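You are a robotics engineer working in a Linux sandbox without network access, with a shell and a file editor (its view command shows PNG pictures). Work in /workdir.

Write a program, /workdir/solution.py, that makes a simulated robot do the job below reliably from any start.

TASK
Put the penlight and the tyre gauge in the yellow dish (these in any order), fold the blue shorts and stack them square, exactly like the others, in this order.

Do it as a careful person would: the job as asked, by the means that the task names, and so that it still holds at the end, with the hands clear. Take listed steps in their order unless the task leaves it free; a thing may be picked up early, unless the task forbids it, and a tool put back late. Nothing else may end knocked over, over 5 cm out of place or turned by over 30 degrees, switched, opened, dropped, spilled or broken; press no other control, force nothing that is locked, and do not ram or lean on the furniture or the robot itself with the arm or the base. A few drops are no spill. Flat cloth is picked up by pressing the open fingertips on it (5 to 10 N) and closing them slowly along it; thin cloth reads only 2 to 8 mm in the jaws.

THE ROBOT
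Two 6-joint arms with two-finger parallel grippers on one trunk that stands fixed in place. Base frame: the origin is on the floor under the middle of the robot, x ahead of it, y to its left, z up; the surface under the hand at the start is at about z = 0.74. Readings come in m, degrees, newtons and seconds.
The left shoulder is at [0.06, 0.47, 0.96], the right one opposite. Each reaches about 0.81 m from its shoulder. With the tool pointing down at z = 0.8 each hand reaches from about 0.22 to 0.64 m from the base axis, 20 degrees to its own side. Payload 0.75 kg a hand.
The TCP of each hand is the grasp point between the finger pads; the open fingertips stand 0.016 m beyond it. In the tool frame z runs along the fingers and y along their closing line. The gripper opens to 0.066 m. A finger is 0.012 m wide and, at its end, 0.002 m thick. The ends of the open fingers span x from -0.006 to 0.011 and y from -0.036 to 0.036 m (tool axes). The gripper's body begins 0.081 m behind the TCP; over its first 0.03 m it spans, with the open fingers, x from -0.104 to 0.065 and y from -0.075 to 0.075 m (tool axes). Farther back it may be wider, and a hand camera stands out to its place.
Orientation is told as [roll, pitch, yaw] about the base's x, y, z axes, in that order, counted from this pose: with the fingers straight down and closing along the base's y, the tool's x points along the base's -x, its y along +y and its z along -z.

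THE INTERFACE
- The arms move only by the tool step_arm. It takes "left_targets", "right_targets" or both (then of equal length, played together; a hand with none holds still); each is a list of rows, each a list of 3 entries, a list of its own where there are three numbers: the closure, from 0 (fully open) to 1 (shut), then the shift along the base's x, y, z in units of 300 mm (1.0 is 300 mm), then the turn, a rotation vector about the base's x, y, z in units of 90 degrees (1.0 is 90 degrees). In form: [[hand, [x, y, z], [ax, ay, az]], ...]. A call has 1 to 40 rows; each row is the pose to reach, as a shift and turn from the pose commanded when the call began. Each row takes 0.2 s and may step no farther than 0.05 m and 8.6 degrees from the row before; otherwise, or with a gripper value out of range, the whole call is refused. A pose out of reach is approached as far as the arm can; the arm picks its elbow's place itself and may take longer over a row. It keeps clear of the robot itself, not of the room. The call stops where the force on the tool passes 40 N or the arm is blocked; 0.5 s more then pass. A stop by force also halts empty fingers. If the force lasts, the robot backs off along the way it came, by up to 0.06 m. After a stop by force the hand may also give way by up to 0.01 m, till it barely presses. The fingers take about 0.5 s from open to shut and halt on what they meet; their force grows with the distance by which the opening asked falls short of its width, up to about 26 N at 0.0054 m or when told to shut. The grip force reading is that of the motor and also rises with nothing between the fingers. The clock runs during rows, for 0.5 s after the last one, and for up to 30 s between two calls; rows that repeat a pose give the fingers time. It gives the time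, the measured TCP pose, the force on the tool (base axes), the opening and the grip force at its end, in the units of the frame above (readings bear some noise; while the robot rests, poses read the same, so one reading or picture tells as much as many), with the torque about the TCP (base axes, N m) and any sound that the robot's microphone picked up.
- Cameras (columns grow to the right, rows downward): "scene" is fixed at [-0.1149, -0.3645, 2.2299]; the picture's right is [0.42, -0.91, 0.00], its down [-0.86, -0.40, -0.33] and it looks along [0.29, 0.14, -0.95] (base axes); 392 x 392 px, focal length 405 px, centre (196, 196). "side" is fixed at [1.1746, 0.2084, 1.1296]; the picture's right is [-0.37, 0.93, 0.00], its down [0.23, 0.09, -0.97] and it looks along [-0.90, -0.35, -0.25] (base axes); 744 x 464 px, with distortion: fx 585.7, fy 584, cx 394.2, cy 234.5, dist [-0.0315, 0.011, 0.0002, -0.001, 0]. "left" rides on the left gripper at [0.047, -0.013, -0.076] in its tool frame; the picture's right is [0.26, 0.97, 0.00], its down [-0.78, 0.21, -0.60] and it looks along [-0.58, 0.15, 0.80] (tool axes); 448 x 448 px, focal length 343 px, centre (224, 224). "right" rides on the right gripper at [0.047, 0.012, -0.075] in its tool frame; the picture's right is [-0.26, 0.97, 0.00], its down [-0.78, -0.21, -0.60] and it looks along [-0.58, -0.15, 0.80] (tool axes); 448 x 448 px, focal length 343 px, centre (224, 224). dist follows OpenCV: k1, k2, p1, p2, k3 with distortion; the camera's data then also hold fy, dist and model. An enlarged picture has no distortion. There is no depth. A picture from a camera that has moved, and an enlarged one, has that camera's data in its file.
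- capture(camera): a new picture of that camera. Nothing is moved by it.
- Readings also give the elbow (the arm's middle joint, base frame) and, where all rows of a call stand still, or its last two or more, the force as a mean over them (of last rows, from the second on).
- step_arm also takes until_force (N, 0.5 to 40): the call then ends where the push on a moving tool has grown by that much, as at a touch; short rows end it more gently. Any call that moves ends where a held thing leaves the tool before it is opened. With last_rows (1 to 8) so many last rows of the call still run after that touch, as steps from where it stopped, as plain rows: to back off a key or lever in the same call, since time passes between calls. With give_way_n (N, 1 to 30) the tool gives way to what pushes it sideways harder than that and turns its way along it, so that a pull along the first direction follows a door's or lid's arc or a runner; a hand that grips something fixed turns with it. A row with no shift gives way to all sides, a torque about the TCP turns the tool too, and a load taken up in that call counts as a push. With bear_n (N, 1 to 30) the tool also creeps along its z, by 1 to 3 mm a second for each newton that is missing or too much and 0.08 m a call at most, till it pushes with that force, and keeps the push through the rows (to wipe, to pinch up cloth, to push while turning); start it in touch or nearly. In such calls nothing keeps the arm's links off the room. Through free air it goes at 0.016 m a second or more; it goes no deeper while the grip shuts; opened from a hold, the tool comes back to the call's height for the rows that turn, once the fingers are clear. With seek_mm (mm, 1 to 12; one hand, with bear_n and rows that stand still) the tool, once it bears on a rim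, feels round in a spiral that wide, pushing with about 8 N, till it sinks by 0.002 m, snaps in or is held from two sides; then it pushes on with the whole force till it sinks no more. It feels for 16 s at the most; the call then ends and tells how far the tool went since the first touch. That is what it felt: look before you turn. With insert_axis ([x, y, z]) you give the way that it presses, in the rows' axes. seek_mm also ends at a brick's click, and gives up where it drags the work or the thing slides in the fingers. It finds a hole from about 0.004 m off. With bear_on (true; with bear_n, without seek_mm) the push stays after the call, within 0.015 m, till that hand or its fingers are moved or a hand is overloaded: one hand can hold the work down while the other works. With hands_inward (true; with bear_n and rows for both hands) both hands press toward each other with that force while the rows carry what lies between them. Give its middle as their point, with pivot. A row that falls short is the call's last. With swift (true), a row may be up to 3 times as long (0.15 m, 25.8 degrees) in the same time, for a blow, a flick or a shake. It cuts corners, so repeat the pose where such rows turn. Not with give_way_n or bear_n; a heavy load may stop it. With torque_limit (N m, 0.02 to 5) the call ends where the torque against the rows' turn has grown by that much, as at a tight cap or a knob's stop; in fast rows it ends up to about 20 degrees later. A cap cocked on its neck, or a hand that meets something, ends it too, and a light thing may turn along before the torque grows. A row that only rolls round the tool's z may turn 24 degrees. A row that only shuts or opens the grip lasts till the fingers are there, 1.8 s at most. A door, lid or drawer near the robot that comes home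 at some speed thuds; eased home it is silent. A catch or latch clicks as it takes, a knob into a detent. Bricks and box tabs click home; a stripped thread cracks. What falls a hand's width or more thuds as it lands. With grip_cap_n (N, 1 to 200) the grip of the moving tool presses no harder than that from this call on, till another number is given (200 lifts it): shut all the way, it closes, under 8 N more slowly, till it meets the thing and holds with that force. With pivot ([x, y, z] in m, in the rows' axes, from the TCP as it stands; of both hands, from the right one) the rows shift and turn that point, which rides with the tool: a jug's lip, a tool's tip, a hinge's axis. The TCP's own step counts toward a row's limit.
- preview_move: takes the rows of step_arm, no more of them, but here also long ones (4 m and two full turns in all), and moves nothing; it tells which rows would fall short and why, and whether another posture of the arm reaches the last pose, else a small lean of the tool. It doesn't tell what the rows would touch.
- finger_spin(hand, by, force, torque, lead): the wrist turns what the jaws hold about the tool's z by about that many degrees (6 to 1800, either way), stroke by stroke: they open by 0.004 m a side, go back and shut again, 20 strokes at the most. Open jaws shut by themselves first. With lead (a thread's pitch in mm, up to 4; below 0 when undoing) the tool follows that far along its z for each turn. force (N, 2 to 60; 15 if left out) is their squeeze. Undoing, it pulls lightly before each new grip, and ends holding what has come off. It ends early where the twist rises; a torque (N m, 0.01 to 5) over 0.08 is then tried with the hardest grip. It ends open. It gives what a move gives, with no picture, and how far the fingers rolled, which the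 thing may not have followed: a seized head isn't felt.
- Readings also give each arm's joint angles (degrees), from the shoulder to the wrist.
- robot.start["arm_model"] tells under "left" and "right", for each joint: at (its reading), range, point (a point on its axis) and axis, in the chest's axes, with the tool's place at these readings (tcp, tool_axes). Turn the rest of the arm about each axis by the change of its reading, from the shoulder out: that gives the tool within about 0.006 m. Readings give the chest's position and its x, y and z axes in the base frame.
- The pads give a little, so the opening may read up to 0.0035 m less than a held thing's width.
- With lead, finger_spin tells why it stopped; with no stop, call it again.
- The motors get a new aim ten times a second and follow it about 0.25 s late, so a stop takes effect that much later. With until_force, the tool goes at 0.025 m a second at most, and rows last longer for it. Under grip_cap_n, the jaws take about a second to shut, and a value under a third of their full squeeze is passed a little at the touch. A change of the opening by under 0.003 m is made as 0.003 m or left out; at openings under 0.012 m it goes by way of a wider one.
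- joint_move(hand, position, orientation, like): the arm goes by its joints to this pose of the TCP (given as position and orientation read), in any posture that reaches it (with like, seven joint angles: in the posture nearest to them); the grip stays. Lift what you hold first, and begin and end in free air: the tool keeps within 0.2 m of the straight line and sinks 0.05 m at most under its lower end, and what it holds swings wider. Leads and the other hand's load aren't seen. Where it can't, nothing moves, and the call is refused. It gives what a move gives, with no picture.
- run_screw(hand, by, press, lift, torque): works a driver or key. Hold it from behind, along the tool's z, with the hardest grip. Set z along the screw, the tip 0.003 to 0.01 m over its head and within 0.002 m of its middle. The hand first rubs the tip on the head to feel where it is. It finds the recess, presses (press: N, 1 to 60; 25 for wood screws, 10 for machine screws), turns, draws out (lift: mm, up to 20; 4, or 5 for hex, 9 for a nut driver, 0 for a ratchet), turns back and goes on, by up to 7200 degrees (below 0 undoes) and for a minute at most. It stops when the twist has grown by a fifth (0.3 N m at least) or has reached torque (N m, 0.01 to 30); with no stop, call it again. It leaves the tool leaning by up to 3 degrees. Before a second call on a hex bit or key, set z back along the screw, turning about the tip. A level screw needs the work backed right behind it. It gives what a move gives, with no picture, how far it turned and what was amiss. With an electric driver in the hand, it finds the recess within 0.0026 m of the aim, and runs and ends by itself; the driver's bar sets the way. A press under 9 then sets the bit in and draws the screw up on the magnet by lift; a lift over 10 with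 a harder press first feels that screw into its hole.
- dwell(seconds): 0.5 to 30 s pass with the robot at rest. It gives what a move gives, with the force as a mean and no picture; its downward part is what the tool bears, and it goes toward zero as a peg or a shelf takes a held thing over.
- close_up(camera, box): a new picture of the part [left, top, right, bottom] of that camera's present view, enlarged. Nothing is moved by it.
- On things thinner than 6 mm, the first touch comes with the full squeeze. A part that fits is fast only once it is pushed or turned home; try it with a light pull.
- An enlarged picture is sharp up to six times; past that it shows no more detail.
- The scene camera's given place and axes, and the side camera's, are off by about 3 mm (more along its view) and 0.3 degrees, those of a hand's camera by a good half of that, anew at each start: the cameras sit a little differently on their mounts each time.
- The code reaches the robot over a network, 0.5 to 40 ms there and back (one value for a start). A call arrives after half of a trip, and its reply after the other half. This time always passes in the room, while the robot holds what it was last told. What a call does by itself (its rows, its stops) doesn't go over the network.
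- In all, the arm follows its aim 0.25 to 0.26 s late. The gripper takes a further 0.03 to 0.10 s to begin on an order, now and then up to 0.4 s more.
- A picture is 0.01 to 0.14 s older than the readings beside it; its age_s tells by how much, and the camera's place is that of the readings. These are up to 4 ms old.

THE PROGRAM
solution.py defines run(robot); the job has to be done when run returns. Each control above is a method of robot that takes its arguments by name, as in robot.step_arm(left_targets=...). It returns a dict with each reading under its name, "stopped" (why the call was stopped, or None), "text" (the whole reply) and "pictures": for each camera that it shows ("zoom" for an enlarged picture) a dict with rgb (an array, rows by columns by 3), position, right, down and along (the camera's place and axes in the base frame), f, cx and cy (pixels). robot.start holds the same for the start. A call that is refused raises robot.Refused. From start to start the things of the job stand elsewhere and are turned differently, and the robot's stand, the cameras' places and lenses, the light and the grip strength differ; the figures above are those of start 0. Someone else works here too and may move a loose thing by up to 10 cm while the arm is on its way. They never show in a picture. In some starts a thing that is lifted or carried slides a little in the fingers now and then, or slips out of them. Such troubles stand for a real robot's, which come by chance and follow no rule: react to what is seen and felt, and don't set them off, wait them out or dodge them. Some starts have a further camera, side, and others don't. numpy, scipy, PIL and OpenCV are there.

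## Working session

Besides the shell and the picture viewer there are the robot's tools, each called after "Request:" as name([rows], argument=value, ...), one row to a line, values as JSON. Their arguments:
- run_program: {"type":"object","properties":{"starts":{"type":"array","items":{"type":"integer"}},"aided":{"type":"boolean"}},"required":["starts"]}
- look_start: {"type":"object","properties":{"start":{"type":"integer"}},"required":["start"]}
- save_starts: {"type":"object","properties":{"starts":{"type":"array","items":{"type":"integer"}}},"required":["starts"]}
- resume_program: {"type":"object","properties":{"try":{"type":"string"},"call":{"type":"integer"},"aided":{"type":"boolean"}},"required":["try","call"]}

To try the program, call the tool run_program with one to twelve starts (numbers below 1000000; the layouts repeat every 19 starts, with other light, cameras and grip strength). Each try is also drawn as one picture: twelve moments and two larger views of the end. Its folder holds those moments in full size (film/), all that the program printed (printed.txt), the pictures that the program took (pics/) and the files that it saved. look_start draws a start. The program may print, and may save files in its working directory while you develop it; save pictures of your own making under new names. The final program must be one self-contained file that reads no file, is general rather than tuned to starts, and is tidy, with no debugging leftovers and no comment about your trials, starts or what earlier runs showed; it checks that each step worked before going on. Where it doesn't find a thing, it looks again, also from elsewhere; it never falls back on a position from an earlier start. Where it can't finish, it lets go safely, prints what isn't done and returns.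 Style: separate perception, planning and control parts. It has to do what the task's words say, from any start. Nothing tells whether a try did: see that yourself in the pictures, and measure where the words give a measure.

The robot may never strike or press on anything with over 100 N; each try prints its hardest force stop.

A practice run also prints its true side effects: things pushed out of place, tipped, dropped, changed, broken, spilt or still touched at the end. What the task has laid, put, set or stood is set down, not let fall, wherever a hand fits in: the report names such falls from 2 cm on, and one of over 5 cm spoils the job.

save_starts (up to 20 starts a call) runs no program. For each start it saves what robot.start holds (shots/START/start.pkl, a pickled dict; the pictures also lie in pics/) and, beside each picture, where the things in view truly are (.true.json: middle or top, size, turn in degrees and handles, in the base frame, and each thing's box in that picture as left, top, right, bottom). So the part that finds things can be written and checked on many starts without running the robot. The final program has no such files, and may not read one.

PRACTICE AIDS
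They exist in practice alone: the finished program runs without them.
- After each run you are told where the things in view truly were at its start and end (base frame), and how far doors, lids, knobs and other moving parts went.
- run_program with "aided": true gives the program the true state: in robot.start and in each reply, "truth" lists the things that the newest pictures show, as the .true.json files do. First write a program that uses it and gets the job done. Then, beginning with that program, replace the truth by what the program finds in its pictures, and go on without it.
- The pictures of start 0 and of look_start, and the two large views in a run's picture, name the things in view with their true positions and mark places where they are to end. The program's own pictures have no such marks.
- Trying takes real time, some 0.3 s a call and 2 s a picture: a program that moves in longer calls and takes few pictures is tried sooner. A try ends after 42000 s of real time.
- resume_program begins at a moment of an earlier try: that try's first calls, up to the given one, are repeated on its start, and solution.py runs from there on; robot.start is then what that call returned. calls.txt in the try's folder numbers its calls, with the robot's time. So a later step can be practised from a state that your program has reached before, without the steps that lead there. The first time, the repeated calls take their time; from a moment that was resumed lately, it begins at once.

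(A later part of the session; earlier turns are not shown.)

```bash
cd /workdir && cat src/d_things.py src/b_qcloth.py
```

```text
# ----------------------------------------------------------------------------
# The job: finding things, and the rigid ones
# ----------------------------------------------------------------------------

class Workplace:
    """The robot at the table, and where things were last seen."""

    def __init__(self, robot):
        self.arms = Arms(robot)
        self.hands = Hands(self.arms)
        self.arms.park()
        self.cameras = Cameras(robot, self.arms)
        self.survey = self.cameras.overview()
        self.top, self.warmth = table_patch(self.survey)
        xs, ys = self.survey.points[self.top].T
        near = np.percentile(xs, 0.2) + 0.005
        self.table = Table(near, left=np.percentile(ys, 99.8), right=np.percentile(ys, 0.2), front=max(near + 0.025, 0.26))
        self.last_seen = {}
        self.tray = None
        self.pile = None
        self.loose_corner = None

    def on_table(self, view):
        return self.survey.sample(self.top, view.behind(self.survey.z))

    def look_for(self, name):
        """Finds a small thing, first where it was last and then all over the table."""
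        patch = largest_patch(self.survey.coloured(LOOKS[name].colour) & self.top)
        hint = self.last_seen.get(name, self.survey.points[patch].mean(axis=0) if patch.any() else None)
        tiles = [(self.table.near + x, self.table.left - y) for x in (0.2, 0.55) for y in (0.3, 0.7, 1.1)]
        looks = [(self.look_from_above, hint, 0.16), (self.look_by_hand, hint, 0.2)] if hint is not None else []
        looks += [(look, tile, 0.3) for look in (self.look_from_above, self.look_by_hand) for tile in tiles]
        for look, centre, half in looks:
            box = look(name, centre, half)
            if box:
                self.last_seen[name] = box.frame.origin
                return box
        raise Setback(f"the {name} is not to be seen")

    def look_from_above(self, name, centre, half):
        self.arms.park()
        view = self.cameras.top_view(centre, half, TABLE + LOOKS[name].height)
        return find_thing(view, name, self.on_table(view))

    def look_by_hand(self, name, centre, half):
        view = self.view_by_hand(centre, half, TABLE + LOOKS[name].height)
        return find_thing(view, name, self.on_table(view))

    def view_by_hand(self, centre, half, z):
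        hand = "left" if centre[1] > 0 else "right"
        position = at((np.clip(centre[0], 0.28, 0.42), centre[1]), TABLE + 0.12 + half)
        self.arms.park([other for other in HANDS if other != hand])
        self.arms.travel({hand: Goal(position, tool_axes(0.0, 18.0, 180.0), 0.0)})
        return self.cameras.hand_view(hand, centre, half, z, half / 150)

    def look_at_tray(self):
        """Finds the tray: where it is expected, or else as the largest grey patch on the left."""
        self.arms.park()
        for search in (self.tray is None, True):
            if search:
                view = self.cameras.overview()
                grey = view.grown(self.top & view.seen & (view.warmth() < 0.6 * self.warmth), -0.04)
                grey = largest_patch(grey & (view.points[..., 1] > self.table.left - 0.6))
                if not grey.any():
                    continue
            centre = view.points[grey].mean(axis=0) if search else self.tray.frame.origin
            view = self.cameras.top_view(centre, 0.27, TABLE + TRAY_HEIGHT)
            box = find_tray(view, self.warmth, self.on_table(view), self.tray)
            if box:
                self.tray = box
                return box
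        raise Setback("the tray is not to be seen")

    def look_at_pile(self, expected=None):
        """Finds the pile: where it is expected, or else as the largest blue patch that is not in the tray."""
        self.arms.park()
        expected = expected or self.pile
        if expected:
            centre = expected.world(PILE_MIDDLE)
        else:
            view = self.cameras.overview()
            patch = largest_patch(view.coloured("blue") & self.top & ~view.within(self.tray.frame.origin, 0.22))
            if view.area(patch) < 0.02:
                raise Setback("the pile is not to be seen")
            centre = view.points[patch].mean(axis=0)
        view = self.cameras.top_view(centre, 0.27, PILE_TOP)
        mask = largest_patch(view.coloured("blue") & view.grown(self.on_table(view), 0.06) & view.within(centre, 0.26))
        face = view.top_face(mask, PILE_TOP - TABLE - 0.01)
        angle = expected.angle if expected else 0.0
        frame, misfit = fit_garment(view, face, FOLDED, (angle - 20, angle, angle + 20))
        if misfit > 0.02:
            raise Setback("the pile is not to be seen")
        self.pile, self.pile_view, self.pile_mask = frame, view, mask
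        return frame

    def ground(self, point):
        return PILE_TOP if self.pile_view.sample(self.pile_mask, point) else TABLE

    def beside_pile(self, view):
        """What shows of the shorts in a scene view; against the pile they do not."""
        pile = self.pile_view.sample(self.pile_view.grown(self.pile_mask, 0.004), view.behind(self.pile_view.z))
        return view.coloured("blue") & ~pile

    def look_at_shorts(self, centre, half=0.33, z=TABLE + 0.01, cell=0.002):
        self.arms.park()
        view = self.cameras.top_view(centre, half, z, cell)
        cloth = largest_patch(self.beside_pile(view) & view.grown(self.on_table(view), 0.01))
        if view.area(cloth) < 0.01:
            raise Setback("the shorts are not where they should be")
        return view, cloth

    def find_shorts(self):
        """The middle of the shorts, wherever they lie on the table."""
        self.arms.park()
        for _ in range(2):
            view = self.cameras.overview()
            cloth = largest_patch(view.grown(self.beside_pile(view) & self.top, -0.01))
            if view.area(cloth) > 0.004:
                return view.points[cloth].mean(axis=0)
        raise Setback("the shorts are not to be seen")


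class Tidier:
    """Puts the small things in the dish and shifts the tray."""

    def __init__(self, workplace):
        self.workplace = workplace
        self.arms, self.hands, self.cameras = workplace.arms, workplace.hands, workplace.cameras

    def put_in_dish(self, name, other):
        """Works on until the thing is seen in the dish; the left hand passes on what the right cannot reach."""
        for _ in range(8):
            thing, dish, neighbour = map(self.workplace.look_for, (name, "dish", other))
            if lies_in(thing, dish):
                return
            hand = picking_hand(thing)
            if thing.frame.origin[0] < PLATFORM_EDGE + 0.055:
                self.hands.push(hand, *raking(thing.frame.origin), tips_first=False)
            elif self.pick_up(hand, name, thing.frame):
                relay = relay_place(self.workplace.table, self.workplace.tray, neighbour)
                if hand == "left":
                    self.set_down(hand, relay)
                else:
                    self.lay_in(name, dish, place_in_dish(dish, neighbour), relay)
            self.workplace.last_seen[name] = self.arms.position(hand)[:2]
        raise Setback(f"the {name} does not get into the dish")

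    def pick_up(self, hand, name, frame):
        ground = self.workplace.ground(frame.origin)
        for _ in range(3):
            self.hands.hover({hand: Pinch(at(frame.origin, ground), frame.angle + 90, 0.052, 45)}, height=0.06, setback=0.025)
            seen = find_thing(self.cameras.hand_view(hand, frame.origin, 0.16, ground + LOOKS[name].height), name)
            if seen is None:
                return False
            moved = distance(seen.frame.origin, frame.origin) > 0.022 or abs(wrapped(seen.frame.angle - frame.angle, 180)) > 12
            frame = seen.frame
            if not moved:
                break
        if not moved and self.hands.lower(hand, at(frame.origin, ground)) < 0.012:
            self.hands.shut([hand])
            if self.hands.holds_thing(hand):
                self.arms.shift({hand: 0.05 * UP}, step=0.025)
                if self.hands.holds_thing(hand):
                    return True
        self.hands.let_go(hand)
        return False

    def carry(self, hand, frame, rise=0.0):
        """Carries the held thing low over the table to a place, and tells whether it is still held."""
        arms, point = self.arms, at(frame.origin, TABLE + 0.045 + rise)
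        axes, cost = pinch_options(hand, point, frame.angle + 90, 0, tilt=tilt_of(arms.axes(hand)))
        axes = arms.orient({hand: point}, {hand: (axes, cost + 0.06 * angle_between(axes, arms.axes(hand)))})[hand]
        goal = Goal(point - FINGERTIP * axes[:, 2], axes)
        points = way_past(self.workplace.tray, arms.aim[hand].position, goal.position)
        poses = poses_along(hand, arms.aim[hand], goal, points, TABLE + 0.05 + rise + FINGERTIP)
        if arms.move(*({hand: pose} for pose in poses)) and self.hands.holds_thing(hand):
            return True
        if self.hands.holds_thing(hand):
            self.hands.lower(hand, at(arms.position(hand), TABLE + 0.004))
        self.hands.let_go(hand)
        return False

    def set_down(self, hand, frame):
        if self.carry(hand, frame):
            self.hands.lower(hand, at(frame.origin, TABLE + 0.003))
            self.hands.let_go(hand, 0.025)

    def carry_to_dish(self, name, frame):
        """Carries the held thing low over the dish; higher over its rim only if it has swung down in the fingers."""
        before = self.cameras.held_patch("right", name)
        if not self.carry("right", Frame(frame.origin + (0, 0.13), frame.angle)):
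            return False
        rise = 0.03 * (likeness(before, self.cameras.held_patch("right", name)) < 0.7)
        self.arms.shift({"right": rise * UP})
        return self.carry("right", frame, rise)

    def lay_in(self, name, dish, offset, relay):
        """Lays the held thing in the dish, or back on the table if the dish has gone."""
        for _ in range(3):
            if not self.carry_to_dish(name, Frame(dish.frame.world(offset), dish.frame.angle)):
                return
            view = self.cameras.hand_view("right", dish.frame.origin, 0.15, TABLE + LOOKS["dish"].height, 0.0015, True)
            frame = refind_dish(view, dish)
            if frame is None:
                break
            along, across = dish.frame.local(frame.origin)
            if abs(along) < 0.045 and abs(across) < 0.02:
                self.hands.lower("right", at(dish.frame.world(offset + (0, across)), TABLE + 0.009))
                return self.hands.let_go("right")
            dish = dish._replace(frame=frame)
        self.set_down("right", relay)

    def slide_tray(self, goal):
        """Slides the tray to a place by one of its walls."""
        arms, hands = self.arms, self.hands
        for attempt in range(5):
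            tray = self.workplace.look_at_tray()
            if distance(tray.frame.origin, goal.origin) < 0.02 + 0.005 * attempt and abs(tray.frame.angle - goal.angle) < 18:
                return
            hold, line = tray_hold(tray, goal)
            wall = at(tray.frame.world(hold), TABLE + TRAY_HEIGHT - 0.018)
            hands.hover({"left": Pinch(wall, tray.frame.angle + line, 0.036 + 0.007 * attempt, 0)}, height=0.06)
            if hands.lower("left", wall) < 0.01:
                hands.shut(["left"])
                if arms.opening("left") > EMPTY:
                    hands.slide("left", at(goal.world(hold) - wall[:2], 0.003), goal.angle - tray.frame.angle)
                    self.workplace.tray = tray._replace(frame=goal)
            hands.let_go("left", 0.025)
        raise Setback("the tray does not slide to its place")

    def slide_pile(self, goal, tolerance):
        """Drags the pile to a place with a fingertip, for as long as that brings it closer."""
        workplace, dish = self.workplace, self.workplace.look_for("dish")
        for _ in range(7):
            offset = pile_offset(workplace.pile, goal)
            if offset < tolerance:
                return
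            self.hands.drag("right", [at(point, PILE_TOP) for point in plan_drag(workplace.pile, goal, dish)])
            if pile_offset(workplace.look_at_pile(goal), goal) > offset - 0.004 and lies_near(workplace.pile, goal, 0.04, 20):
                return
        if not lies_near(workplace.pile, goal, 0.04, 25):
            raise Setback("the pile does not slide to its place")

    def push_stack(self, goal):
        """Pushes the pile by its sides, which leaves what lies on top alone, and learns where they touch the fingers."""
        workplace, dish, play = self.workplace, self.workplace.look_for("dish"), {}
        for _ in range(16):
            push = plan_push(workplace.pile, goal, dish)
            if push is None:
                break
            end = push.start + (push.length + play.get(push.side, -0.008)) * push.way
            reached = self.hands.push(push.hand, at(push.start - PUSH_RUN_UP * push.way, PUSH_HEIGHT), at(end, PUSH_HEIGHT))
            pile = workplace.look_at_pile(Frame(workplace.pile.origin + push.length * push.way, workplace.pile.angle))
            moved = (pile.world(push.hold) - push.start) @ push.way
            play[push.side] = np.clip((reached[:2] - push.start) @ push.way - moved, -0.02, 0.02)
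        if not lies_near(workplace.pile, goal, 0.04, 25):
            raise Setback("the pile does not get back to its place")


Tip = namedtuple("Tip", "point inward sharpness")


def inward_at(view, cloth, point, radius):
    return unit(view.points[cloth & view.within(point, radius)].mean(axis=0) - point)


def cloth_tips(view, cloth, bare, radius=0.022):
    """Corners of the cloth's silhouette that stand out over bare ground."""
    size = int(radius / view.cell)
    disk = cv2.getStructuringElement(cv2.MORPH_ELLIPSE, (2 * size + 1,) * 2).astype(np.float32)
    cloth = view.grown(view.grown(cloth, -0.003), 0.003)
    share = cv2.filter2D((bare & ~cloth).astype(np.float32), -1, disk / disk.sum())
    share *= cloth & ~ndimage.binary_erosion(cloth)
    peaks = (share > 0.53) & (share < 0.8) & (share == ndimage.maximum_filter(share, 2 * size))
    return [Tip(point, inward_at(view, cloth, point, radius), sharpness)
            for point, sharpness in zip(view.points[peaks], share[peaks])]


def tip_near(view, point, radius=0.03):
    """The cloth's corner close to where it is expected, or None."""
    cloth = view.coloured("blue")
    tips = cloth_tips(view, cloth, view.seen, 0.016)
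    tips = [tip for tip in tips if distance(tip.point, point) < radius]
    return max(tips, key=lambda tip: tip.sharpness - 4 * distance(tip.point, point), default=None)


def outermost_tip(tips, expected):
    """Of the corners close to a frame's origin, a sharp one that lies farthest back, or None."""
    def cost(tip):
        return expected.local(tip.point)[0] + 3 * max(distance(tip.point, expected.origin) - 0.045, 0) - 0.15 * tip.sharpness

    return min((tip for tip in tips if distance(tip.point, expected.origin) < 0.12), key=cost, default=None)


def farthest_tip(view, cloth, way):
    """The end of the cloth's silhouette in a direction, at a corner if there is one close by; None if there is no cloth."""
    cloth = view.grown(largest_patch(view.grown(cloth, -0.003)), 0.003)
    end = max(view.points[cloth], key=lambda point: point @ way, default=None)
    if end is None:
        return None
    tips = [tip for tip in cloth_tips(view, cloth, view.seen, 0.028) if distance(tip.point, end) < 0.045]
    return max(tips, key=lambda tip: tip.sharpness, default=Tip(end, inward_at(view, cloth, end, 0.025), 0.5))


def trails_broadly(view, cloth):
    """Whether the cloth's near end is as broad as only the waist can be."""
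    ahead, aside = np.moveaxis(TRAIL.local(view.points), -1, 0)
    cloth = view.grown(cloth & (np.abs(aside) < 0.24), -0.004)
    end = ahead[cloth].min()
    return end < 0.54 and view.area(cloth & (np.abs(ahead - end - 0.06) < 0.02)) > 0.24 * 0.04


def trailing_corner(view, cloth, front):
    """The corner that trails nearest to the robot, or None."""
    tips = [tip for tip in cloth_tips(view, cloth, view.seen) if front < tip.point[0] < 0.58 and abs(tip.point[1]) < 0.3]
    return min(tips, key=lambda tip: tip.point[0], default=None)


def waistband_ends(view, cloth):
    """Two sharp corners on the far side, one for each hand, with a straight edge of a waistband's length between; or None."""
    tips = [tip for tip in cloth_tips(view, cloth, view.seen) if tip.sharpness > 0.6 and tip.point[0] > 0.47]
    pairs = [{"left": left, "right": right} for left, right in itertools.permutations(tips, 2)
             if 0.3 < distance(left.point, right.point) < 0.41 and left.point[1] - right.point[1] > 0.25]
    for pair in sorted(pairs, key=lambda pair: -sum(tip.point[0] + 0.3 * tip.sharpness for tip in pair.values())):
        ends = {hand: tip.point for hand, tip in pair.items()}
        inside, outside = (view.sample(cloth, frame_between(ends).world(np.linspace((ahead, -0.13), (ahead, 0.13))))
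                           for ahead in (-0.03, 0.04))
        if inside.all() and not outside.any():
            return ends
    return None


def run_end(view, mask, start, way, longest):
    """How far a patch goes on from a point in it."""
    steps = np.arange(0, longest, view.cell)
    inside = view.sample(mask, start + steps[:, None] * way)
    return longest if inside.all() else steps[np.argmin(inside)]


def inner_hem_corners(view, cloth, guess):
    """The corners of the left and right leg beside the gap between them, or None."""
    brightness = view.channels[2]
    size = int(0.014 / view.cell) | 1
    cloth = cloth & (brightness > 0.68 * ndimage.grey_closing(brightness, (size, size)))
    cloth = view.grown(view.grown(cloth, -0.003), 0.003)
    local = guess.local(view.points)
    across = cv2.morphologyEx(cloth.astype(np.uint8), cv2.MORPH_CLOSE, np.ones((int(0.08 / view.cell) | 1, 1), np.uint8),
                              borderType=cv2.BORDER_CONSTANT, borderValue=0) > 0
    gap = across & ~cloth & view.seen & (np.abs(local) < (0.14, 0.1)).all(axis=-1)
    labels, count = ndimage.label(ndimage.binary_dilation(gap))
    patches = [gap & (labels == label) for label in range(1, count + 1)]
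    gap = max(patches, key=lambda patch: np.ptp(local[patch][:, 0]), default=None)
    if gap is None or np.ptp(local[gap][:, 0]) < 0.015:
        return None
    points = local[gap]
    end = points[:, 0].max()
    mouth = points[np.abs(points[:, 0] - max(end - 0.018, points[:, 0].min())) < 0.004]
    corners = []
    for side, edge in ((1, mouth[:, 1].max()), (-1, mouth[:, 1].min())):
        start = guess.world((mouth[0, 0], edge + side * 0.013))
        corners.append(guess.world((mouth[0, 0] + run_end(view, cloth, start, direction(guess.angle), 0.06), edge)))
    return np.array(corners)


def edge_point(view, mask, frame, start, angle, longest=0.3):
    """Where a patch ends on the way from a point of a frame along one of its headings."""
    start, way = frame.world(start), direction(frame.angle + angle)
    return start + way * run_end(view, mask, start, way, longest)


def fit_garment(view, mask, outline, angles, hidden=None):
    """Fits an outline to a patch of cloth, trying it at several headings."""
    centre = view.points[mask].mean(axis=0)
    middle = along_outline(outline).mean(axis=0)
    return fit_outline(view, mask, outline, [Frame(Frame(centre, angle).world(-middle), angle) for angle in angles], hidden)


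def measure_strip(view, cloth):
    """The frame of the halved shorts, from the waist end of their fold, and how well they match their outline."""
    frame, misfit = fit_garment(view, cloth, HALVED, (-90,))
    first, last = (edge_point(view, cloth, frame, (along, 0.12), -90) for along in (0.04, 0.23))
    frame = Frame(first, heading(last - first))
    waist = frame.local(edge_point(view, cloth, frame, (0.06, 0.09), 180))[0]
    return Frame(frame.world((waist, 0)), frame.angle), misfit


def strip_edge(view, cloth, strip, along, side):
    """How far from the strip's fold its outer edge (side 1) or its inner edge (side -1) lies."""
    return strip.local(edge_point(view, cloth, strip, (along, 0.13), 90 * side))[1]


def measure_pack(view, cloth, hidden, angle):
    """The tightest rectangle round the twice folded shorts, and how well they match their outline."""
    points, boxes = view.points[view.grown(view.grown(cloth, -0.004), 0.004)], []
    for frame in (Frame(np.zeros(2), angle + turn) for turn in np.arange(-7, 7.1, 0.5)):
        local = frame.local(points)
        low, high = local.min(axis=0), local.max(axis=0)
        boxes.append(Box(Frame(frame.world((low + high) / 2), frame.angle), *(high - low)))
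    return min(boxes, key=lambda box: box.length + box.width), fit_garment(view, cloth, FOLDED, (angle,), hidden)[1]


def measure_overhang(view, frame, box):
    """How far the pile and all that lies on it stand out of a box in its frame: behind and to the right, ahead and to the left."""
    cloth = view.grown(largest_patch(view.grown(view.coloured("blue"), -0.004)), 0.004)
    local = box.frame.local(frame.local(view.points[view.top_face(cloth, PILE_TOP - TABLE - 0.01)]))
    return np.array([-local.min(axis=0), local.max(axis=0)]) - (box.length / 2, box.width / 2)
```

```bash
cd /workdir && cat src/c_control.py; cat dev/dbg.py dev/ids.py dev/wrap.py
```

```text
# ----------------------------------------------------------------------------
# Control
# ----------------------------------------------------------------------------

ROW_STEP, ROW_TURN = 0.048, 8.0
SHUT = 1.0
EMPTY = 0.0006
PARKING = {hand: Goal(SHOULDER[hand] + (0.05, 0.26 * SIDE[hand], 0.04), tool_axes(45.0 * SIDE[hand])) for hand in HANDS}


def closure_for(opening):
    return float(np.clip(1 - opening / FULL_OPENING, 0, 1))


def stiffness(hand, point):
    """Newtons for each metre that the hand is told to go beyond what it touches."""
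    return np.interp(distance(point, SHOULDER[hand]), [0.35, 0.5, 0.7], [1800, 1200, 550])


class Arms:
    """Moves the arms through absolute poses and keeps track of what they were told."""

    def __init__(self, robot):
        self.robot = robot
        self.readings = robot.start if "left_position" in robot.start else robot.dwell(seconds=0.5)
        self.aim = {hand: Goal(self.position(hand), self.axes(hand), closure_for(self.opening(hand))) for hand in HANDS}
        self.parked_error = {}

    def position(self, hand):
        return np.array(self.readings[hand + "_position"])

    def axes(self, hand):
        return Rotation.from_euler("xyz", self.readings[hand + "_orientation"], degrees=True).as_matrix() @ DOWN

    def force(self, hand):
        return np.array(self.readings[hand + "_contact_force"])

    def torque(self, hand):
        return np.array(self.readings[hand + "_wrist_torque"])

    def opening(self, hand):
        return self.readings[hand + "_opening"]

    def grip_force(self, hand):
        return self.readings[hand + "_grip_force"]

    def error(self, hand):
        return self.position(hand) - self.aim[hand].position

    def move(self, *waypoints, step=ROW_STEP, hold=0, **options):
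        """Goes through waypoints, each a Goal per hand. Tells whether the last was reached."""
        hands = [hand for hand in HANDS if any(hand in waypoint for waypoint in waypoints)]
        rows = [{hand: self.aim[hand] for hand in hands}]
        for waypoint in waypoints:
            rows += self._rows_between(rows[-1], waypoint, step)
        rows = rows[1:] + rows[-1:] * hold
        return all(self._play(rows[first:first + 40], options) for first in range(0, len(rows), 40))

    @staticmethod
    def _rows_between(start, waypoint, step):
        end = {hand: Goal(*(old if new is None else new for old, new in zip(goal, waypoint.get(hand, Goal()))))
               for hand, goal in start.items()}
        count = int(np.ceil(max(max(np.linalg.norm(end[hand].position - goal.position) / step,
                                    angle_between(end[hand].axes, goal.axes) / ROW_TURN, 1) for hand, goal in start.items())))
        return [{hand: blend(goal, end[hand], share)._replace(closure=goal.closure + share * (end[hand].closure - goal.closure))
                 for hand, goal in start.items()} for share in np.arange(1, count + 1) / count]

    def _play(self, rows, options):
        targets = {}
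        for hand in rows[0]:
            origin = self.aim[hand]
            targets[hand + "_targets"] = [
                [float(np.clip(row[hand].closure, 0, 1)), ((row[hand].position - origin.position) / 0.3).tolist(),
                 (Rotation.from_matrix(row[hand].axes @ origin.axes.T).as_rotvec() / (np.pi / 2)).tolist()]
                for row in rows]
        self.readings = self.robot.step_arm(**targets, **options)
        shortfall = re.search(r"\(row (\d+):[^)]*short by ([\d.]+) m", self.readings["text"])
        reached = not self.readings["stopped"] and "out of reach" not in self.readings["text"]
        for hand, goal in rows[-1].items():
            if reached:
                self.aim[hand] = goal
            elif shortfall and not self.readings["stopped"] and float(shortfall[2]) < 0.012:
                self.aim[hand] = rows[int(shortfall[1]) - 1][hand]
            else:
                self.aim[hand] = Goal(self.position(hand), self.axes(hand), goal.closure)
        return reached

    def orient(self, positions, options):
        """Picks orientations for some hands that keep them clear of each other and of a hand that holds still."""
        still = {hand: self.aim[hand] for hand in HANDS if hand not in options}
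        return choose_orientations({**positions, **{hand: aim.position for hand, aim in still.items()}},
                                   {**options, **{hand: (aim.axes[None], np.zeros(1)) for hand, aim in still.items()}})

    def carry(self, *places, **options):
        """Goes through places, each a (position, yaw[, lean]) per hand, leaning the tool as the reach demands."""
        waypoints = []
        for place in places:
            before = waypoints[-1] if waypoints else self.aim
            positions = {hand: np.array(wish[0], float) for hand, wish in place.items()}
            axes = self.orient(positions, {
                hand: carry_options(hand, positions[hand], *wish[1:], before=before[hand]) for hand, wish in place.items()})
            waypoints.append({hand: Goal(positions[hand], axes[hand]) for hand in place})
        return self.move(*waypoints, **options)

    def travel(self, goals):
        """Takes hands to poses by way of free air."""
        if all(distance(self.aim[hand].position, goal.position) < 0.07
               and angle_between(self.aim[hand].axes, goal.axes) < 60 for hand, goal in goals.items()):
            return self.move(goals)
        return self.move(*free_ways(self.aim, goals))

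    def shift(self, offsets, closure=None, **options):
        return self.move({hand: Goal(self.aim[hand].position + offset, None, closure)
                          for hand, offset in offsets.items()}, **options)

    def settle(self, positions, tolerance=0.004):
        """Brings the hands to positions as they are read, against the joints' friction."""
        for _ in range(3):
            offsets = {hand: position - self.position(hand) for hand, position in positions.items()}
            if max(map(np.linalg.norm, offsets.values())) < tolerance or not self.shift(offsets):
                break

    def set_closure(self, hands, *closures, **options):
        return self.move(*({hand: Goal(closure=closure) for hand in hands} for closure in closures), **options)

    def withdraw(self, hands, height=0.07):
        """Draws the hands back along their fingers."""
        return self.shift({hand: -height * self.aim[hand].axes[:, 2] + 0.02 * UP for hand in hands})

    def is_parked(self, hand):
        return distance(self.aim[hand].position, PARKING[hand].position) < 0.06

    def park(self, hands=HANDS):
        """Swings hands out of the scene camera's view of the table, unless they are shut on something."""
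        goals = {hand: PARKING[hand] for hand in hands if self.aim[hand].closure < 0.95 and not self.is_parked(hand)}
        if goals and self.travel(goals):
            for hand in goals:
                self._allow_for_creep(hand)

    def _allow_for_creep(self, hand):
        """Bearing on something shifts the robot's own aim, which shows as a changed error at the parking place."""
        creep = self.error(hand) - self.parked_error.setdefault(hand, self.error(hand))
        if np.linalg.norm(creep) > 0.01:
            self.aim[hand] = self.aim[hand]._replace(position=self.aim[hand].position + creep)


Pinch = namedtuple("Pinch", "point line opening freedom flips", defaults=((0.0, 180.0),))


class Hands:
    """Takes hold of things and of cloth, and lets them go."""

    PRESS = 11.0
    GRIP = 28.0

    def __init__(self, arms):
        self.arms = arms

    def hover(self, pinches, later_turn=0.0, height=0.04, setback=0.0):
        """Brings the fingers over the points, closing along the lines."""
        arms = self.arms
        axes = arms.orient({hand: pinch.point + FINGERTIP * UP for hand, pinch in pinches.items()}, {
            hand: pinch_options(hand, pinch.point, pinch.line, pinch.freedom, later_turn, flips=pinch.flips)
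            for hand, pinch in pinches.items()})
        goals = {}
        for hand, pinch in pinches.items():
            position = pinch.point + height * UP + axes[hand] @ (setback, 0, -FINGERTIP)
            goals[hand] = Goal(position, axes[hand], closure_for(pinch.opening))
        return arms.travel(goals)

    def fingertips(self, hand):
        return self.arms.position(hand) + FINGERTIP * self.arms.axes(hand)[:, 2]

    def holds(self):
        return {hand: self.fingertips(hand) for hand in HANDS}

    def tool_place(self, hand, point):
        """Where the tool stands when its fingertips are at a point."""
        return point - FINGERTIP * self.arms.axes(hand)[:, 2]

    def lower(self, hand, point, clear=0.035):
        """Takes the fingertips to a point from straight above, or until they touch; tells how far above it they end."""
        arms, place = self.arms, self.tool_place(hand, point)
        arms.settle({hand: place + clear * UP}, 0.003)
        arms.shift({hand: place - arms.position(hand) + 0.005 * UP}, step=0.012)
        for _ in range(8):
            offset = place - arms.position(hand)
            if offset[2] > -0.002 or arms.force(hand)[2] > 6 or not arms.shift({hand: np.clip(offset, -0.006, 0.006)}):
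                break
        if arms.force(hand)[2] > 6:
            arms.shift({hand: 0.003 * UP})
        return arms.position(hand)[2] - place[2]

    def shut(self, hands):
        """Shuts the fingers, and once more from a little wider where the grip stays weak."""
        arms = self.arms
        for again in range(3):
            if again:
                arms.move({hand: Goal(closure=closure_for(arms.opening(hand) + 0.004)) for hand in hands})
            if not arms.set_closure(hands, SHUT, grip_cap_n=self.GRIP):
                arms.set_closure(hands, SHUT)
            hands = [hand for hand in hands if arms.opening(hand) > EMPTY and arms.grip_force(hand) < 15]
            if not hands:
                break

    def let_go(self, hand, margin=0.008):
        """Opens just enough to free a thing and rises off it."""
        self.arms.set_closure([hand], closure_for(self.arms.opening(hand) + margin))
        self.arms.withdraw([hand])

    def press(self, points, force=PRESS, level=False):
        """Presses the fingertips on the cloth; if asked, so that both of them bear."""
        arms = self.arms
        aim = {hand: self.tool_place(hand, point) - arms.error(hand) * [0.7, 0.7, 0] - 0.7 * force / stiffness(hand, point) * UP
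               for hand, point in points.items()}
        arms.move({hand: Goal(at(aim[hand], arms.aim[hand].position[2])) for hand in aim},
                  {hand: Goal(aim[hand] + 0.018 * UP) for hand in aim}, {hand: Goal(aim[hand]) for hand in aim}, step=0.02)
        self._bear(points, force)
        if level:
            for angle in (4.0, 2.0, 1.0):
                self._roll_level(points, angle)
            self._bear(points, force)

    def _bear(self, points, force):
        arms = self.arms
        for _ in range(5):
            lacks = {hand: force - arms.force(hand)[2] for hand, point in points.items()
                     if arms.force(hand)[2] < force - 1.5 and self.fingertips(hand)[2] > point[2] - 0.018}
            gaps = {hand: max(self.fingertips(hand)[2] - points[hand][2], 0) * (lack > force - 3) for hand, lack in lacks.items()}
            if not lacks or not arms.shift({hand: -min(gaps[hand] + (lack + 1) / stiffness(hand, points[hand]), 0.015) * UP
                                            for hand, lack in lacks.items()}):
                break

    def _roll_level(self, points, angle):
        """Lifts the fingers, rolls them the way the wrist's torque shows, and presses again."""
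        arms, goals, lifts = self.arms, {}, {}
        for hand, point in points.items():
            aim = arms.aim[hand]
            torque = arms.torque(hand) - FINGERTIP * np.cross(arms.axes(hand)[:, 2], arms.force(hand))
            position = aim.position + 0.6 * at(point - self.fingertips(hand), 0)
            rolled = rolled_about_tips(position, aim.axes, angle * np.sign(torque @ hinge_of(aim.axes)))
            slack = min(posture(hand, rolled[0] + rise * UP, rolled[1]).slack for rise in (-0.01, 0.07))
            goals[hand] = Goal(*rolled) if slack > 0.5 else Goal(aim.position, aim.axes)
            lifts[hand] = (max(arms.error(hand)[2], 0) + 0.03) * UP
        raised = {hand: goal._replace(position=goal.position + lifts[hand]) for hand, goal in goals.items()}
        arms.move({hand: Goal(arms.aim[hand].position + lifts[hand]) for hand in goals}, raised, raised, goals, step=0.025)

    def pinch(self, points, least=EMPTY, deeper=None, lift=0.025, force=PRESS, level=True, tug=False):
        """Gathers cloth under the hovering fingers and lifts it; tells whether each hand holds at least this thickness.

        With a step for each hand that leads deeper into the cloth, a thin hold is put back and tried again there.
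        """
        arms, points, thin = self.arms, dict(points), list(points)
        closures = {hand: arms.aim[hand].closure for hand in points}
        for again in range(4 if deeper else 1):
            if again:
                self.put_back({hand: points[hand] for hand in thin}, closures)
                points.update({hand: points[hand] + at(deeper[hand], 0) / again for hand in thin})
            self.press({hand: points[hand] for hand in thin}, force + again, level and not again)
            self.shut(thin)
            arms.move({hand: Goal(arms.position(hand) + lift * UP) for hand in thin}, step=0.02)
            if tug and all(arms.opening(hand) > least for hand in points):
                self.tug()
            thin = [hand for hand in points if not least < arms.opening(hand) < 0.025]
            if not thin:
                break
        return not thin

    def tug(self):
        """Pulls the hands apart for a moment, which draws out layers that are barely caught."""
        before = {hand: Goal(self.arms.aim[hand].position) for hand in HANDS}
        self.stretch(self.span() + 0.04, 10.0)
        self.arms.move(before)
        self.tighten(HANDS)

    def put_back(self, points, closures):
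        """Sets pinched cloth down where it was, and smooths it by opening the fingers on it."""
        self.press(points, 6.0)
        self.arms.move({hand: Goal(closure=closures[hand]) for hand in points})
        self.arms.move({hand: Goal(self.tool_place(hand, point) + 0.05 * UP) for hand, point in points.items()})

    def approach(self, hand, path, height, way=None):
        """Brings the shut fingers over the start of a path, in a posture that can follow it."""
        axes = self.arms.orient({hand: path[0] + FINGERTIP * UP}, {hand: path_options(hand, path, way)})[hand]
        self.arms.travel({hand: Goal(path[0] + height * UP - FINGERTIP * axes[:, 2], axes, 0.9)})

    def drag(self, hand, path, force=6.0):
        """Presses the fingers on something flat and takes it along a path."""
        arms = self.arms
        self.approach(hand, path, 0.045)
        self.press({hand: path[0]}, force + 3)
        lead = arms.aim[hand].position - at(self.fingertips(hand) - path[0], 0) - path[0]
        arms.move(*({hand: Goal(point + lead)} for point in path[1:]), step=0.025, bear_n=force)
        arms.shift({hand: at(path[-1] - self.fingertips(hand), 0)}, bear_n=force)
        arms.withdraw([hand], 0.09)

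    def push(self, hand, start, end, tips_first=True):
        """Moves the fingertips just above the table from one point to another, and tells where they got."""
        arms, way = self.arms, at(unit((end - start)[:2]), 0)
        self.approach(hand, [start, end], 0.08, way[:2] if tips_first else None)
        self.lower(hand, start, 0.06)
        arms.shift({hand: at(end - self.fingertips(hand) - 0.004 * way, 0)}, step=0.02)
        for _ in range(3):
            offset = end - self.fingertips(hand)
            if offset @ way < 0.002 or not arms.shift({hand: at(offset, max(offset[2], -0.004))}):
                break
        reached = self.fingertips(hand)
        arms.shift({hand: -0.035 * way + 0.01 * UP})
        arms.withdraw([hand], 0.09)
        return reached

    def slide(self, hand, offset, turn):
        """Moves what is gripped over the table, leaning along the fingers' faces as the reach demands."""
        arms = self.arms
        point, line = self.fingertips(hand) + offset, heading(arms.aim[hand].axes[:, 1]) + turn
        axes, cost = pinch_options(hand, point, line, 0, tilt=tilt_of(arms.aim[hand].axes))
        cost = cost + 1000 * (axes[:, :, 1] @ arms.aim[hand].axes[:, 1] < 0)
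        axes = arms.orient({hand: point}, {hand: (axes, cost)})[hand]
        arms.move({hand: Goal(point - FINGERTIP * axes[:, 2] - arms.error(hand), axes)}, step=0.025)

    def holds_cloth(self, hand):
        return self.arms.aim[hand].closure > 0.94 and EMPTY < self.arms.opening(hand) < 0.025

    def both_hold(self):
        return all(map(self.holds_cloth, HANDS))

    def holds_thing(self, hand):
        return 0.012 < self.arms.opening(hand) < 0.036

    def tighten(self, hands):
        weak = [hand for hand in hands if self.holds_cloth(hand) and self.arms.grip_force(hand) < 15]
        if weak:
            self.arms.set_closure(weak, 0.95, SHUT)

    def span(self):
        return float(np.linalg.norm(self.arms.position("left") - self.arms.position("right")))

    def stretch(self, longest, pull=7.5):
        """Moves the hands apart until the cloth is taut, and gives the span."""
        arms = self.arms
        while self.span() < longest:
            apart = unit(arms.position("left") - arms.position("right"))
            if (arms.force("right") - arms.force("left")) @ apart / 2 > pull:
                arms.shift({hand: -0.004 * SIDE[hand] * apart for hand in HANDS})
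                break
            if not arms.shift({hand: 0.012 * SIDE[hand] * apart for hand in HANDS}):
                break
        return self.span()

    def lay(self, places):
        """Takes what hangs from both hands to a first place, lets it settle and lays it through the others."""
        for _ in range(3):
            laid = self.arms.carry(places[0], hold=4) and self.arms.carry(*places[1:], step=0.035)
            if not self.both_hold():
                raise Setback("the shorts slip out of the fingers")
            if laid:
                return
        raise Setback("the arms do not get through the laying")

    def release(self, hands, opening=0.045):
        self.arms.set_closure(hands, closure_for(opening))
        self.arms.withdraw(hands, 0.06)

    def leave_lying(self):
        """Lowers the hands that are shut to the table, and takes both hands away."""
        arms = self.arms
        shut = [hand for hand in HANDS if arms.aim[hand].closure > 0.94]
        if shut:
            arms.shift({hand: min(TABLE + 0.02 - self.fingertips(hand)[2], 0) * UP for hand in shut}, step=0.03)
            self.release(shut)
        arms.park()

import time,pickle
np.set_printoptions(precision=3,suppress=True,linewidth=200)
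LOG=open('log.txt','w',buffering=1); T0=time.time()
def log(*a): print(*a,file=LOG)
class Spy:
    "robot wrapper that keeps the truth"
    def __init__(s,r): s._r=r; s.start=r.start; s.Refused=r.Refused; s.truth={}; s.keep(r.start); s.n=0; s.last=None
    def keep(s,r):
        for t in sorted(r.get('truth') or [],key=lambda t:t.get('centre',[0,0,0])[2]): s.truth[t['name']]=t
    def __getattr__(s,n):
        def f(**k):
            r=getattr(s._r,n)(**k); s.n+=1
            if n in('capture','close_up'):
                s.keep(r); t=next((t for t in r.get('truth') or [] if t['name']=='blue shorts'),None)
                log(f'#{s.n} {n} {k.get("camera")}',*(('cloth',np.array(t['own_corners']).round(3).tolist(),'neck',t['neck'],'open',t['lies_open'],'top',t['top_z']) if t and k.get('camera') in('scene',) and t['own_corners']!=s.last else ())); s.last=t['own_corners'] if t and k.get('camera')=='scene' else s.last
            return r
        return f
    def cloth(s):
        t=s.truth['blue shorts']; return (*np.array(t['own_corners']),np.array(t['neck']))
_play=Arms._play
def play(s,rows,options):
    import sys
    ok=_play(s,rows,options); f=sys._getframe(1); names=[]
    while f and len(names)<2:
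        if f.f_code.co_name not in('<genexpr>','move','shift','carry','set_closure','play','pl','w','travel','settle'): names.append(f.f_code.co_name)
        f=f.f_back
    o=f"#{s.robot.n} [{s.readings['clock']:.1f} rt{time.time()-T0:.0f}] {'<'.join(names)}"
    for h in rows[0]: o+=f" | {h[0]} {s.position(h)} e{np.round((s.position(h)-rows[-1][h].position)*1000).astype(int)} F{np.round(s.force(h)).astype(int)} o{s.opening(h)} g{s.grip_force(h):.0f} y{yaw_of(s.axes(h)):.0f} t{np.degrees(np.arccos(min(1,-s.axes(h)[2,2]))):.0f}"
    log(o)
    if not ok:
        for h in rows[0]: log('    joints',h,s.readings.get(h+'_joint angles') or s.readings.get(h+'_joint_angles'))
    for l in s.readings['text'].split('\n'):
        if not l.startswith(('clock','left_','right_','chest','left joints','right joints','stops so far')): log('    >>',l.replace('out of reach, approached as far as the arm can','OOR')[:130])
    return ok
Arms._play=play
def cover(p,P,r=0.04):
    v=TopView(p,P,r,P[2]); return v.coloured('blue')[np.linalg.norm(v.points-P[:2],axis=-1)<r].mean()

def _show(v):
    if isinstance(v,Box): return f'Box({_show(v.frame)} {v.length:.3f}x{v.width:.3f})'
    if isinstance(v,Frame): return f'F({np.asarray(v.origin)} {v.angle:.1f})'
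    if isinstance(v,tuple): return '('+', '.join(map(_show,v))+')'
    if isinstance(v,float): return f'{v:.3f}'
    if isinstance(v,np.ndarray) and v.size>12: return 'arr'
    if isinstance(v,np.ndarray): return str(v.round(3).tolist())
    return str(v)
def spy_on(*names):
    for n in names:
        def w(*a,_f=globals()[n],_n=n,**k):
            v=_f(*a,**k); log('   =',_n,*[x for x in a if isinstance(x,str)],_show(v)); return v
        globals()[n]=w
spy_on('find_thing','refind_dish','find_tray')
IDS={405.3: 0, 307.9: 1, 344.2: 2, 273.0: 3, 291.2: 4, 346.9: 5, 303.9: 6, 283.8: 7, 267.1: 8, 300.0: 9, 302.7: 10, 312.3: 11, 274.3: 12, 330.0: 13, 273.8: 14, 272.1: 15, 279.9: 16, 412.6: 17, 278.9: 18}

def run(robot):
    import traceback
    try: main(Spy(robot))
    except Exception as e:
        log(traceback.format_exc()); print('ERR',repr(e)[:100])
```

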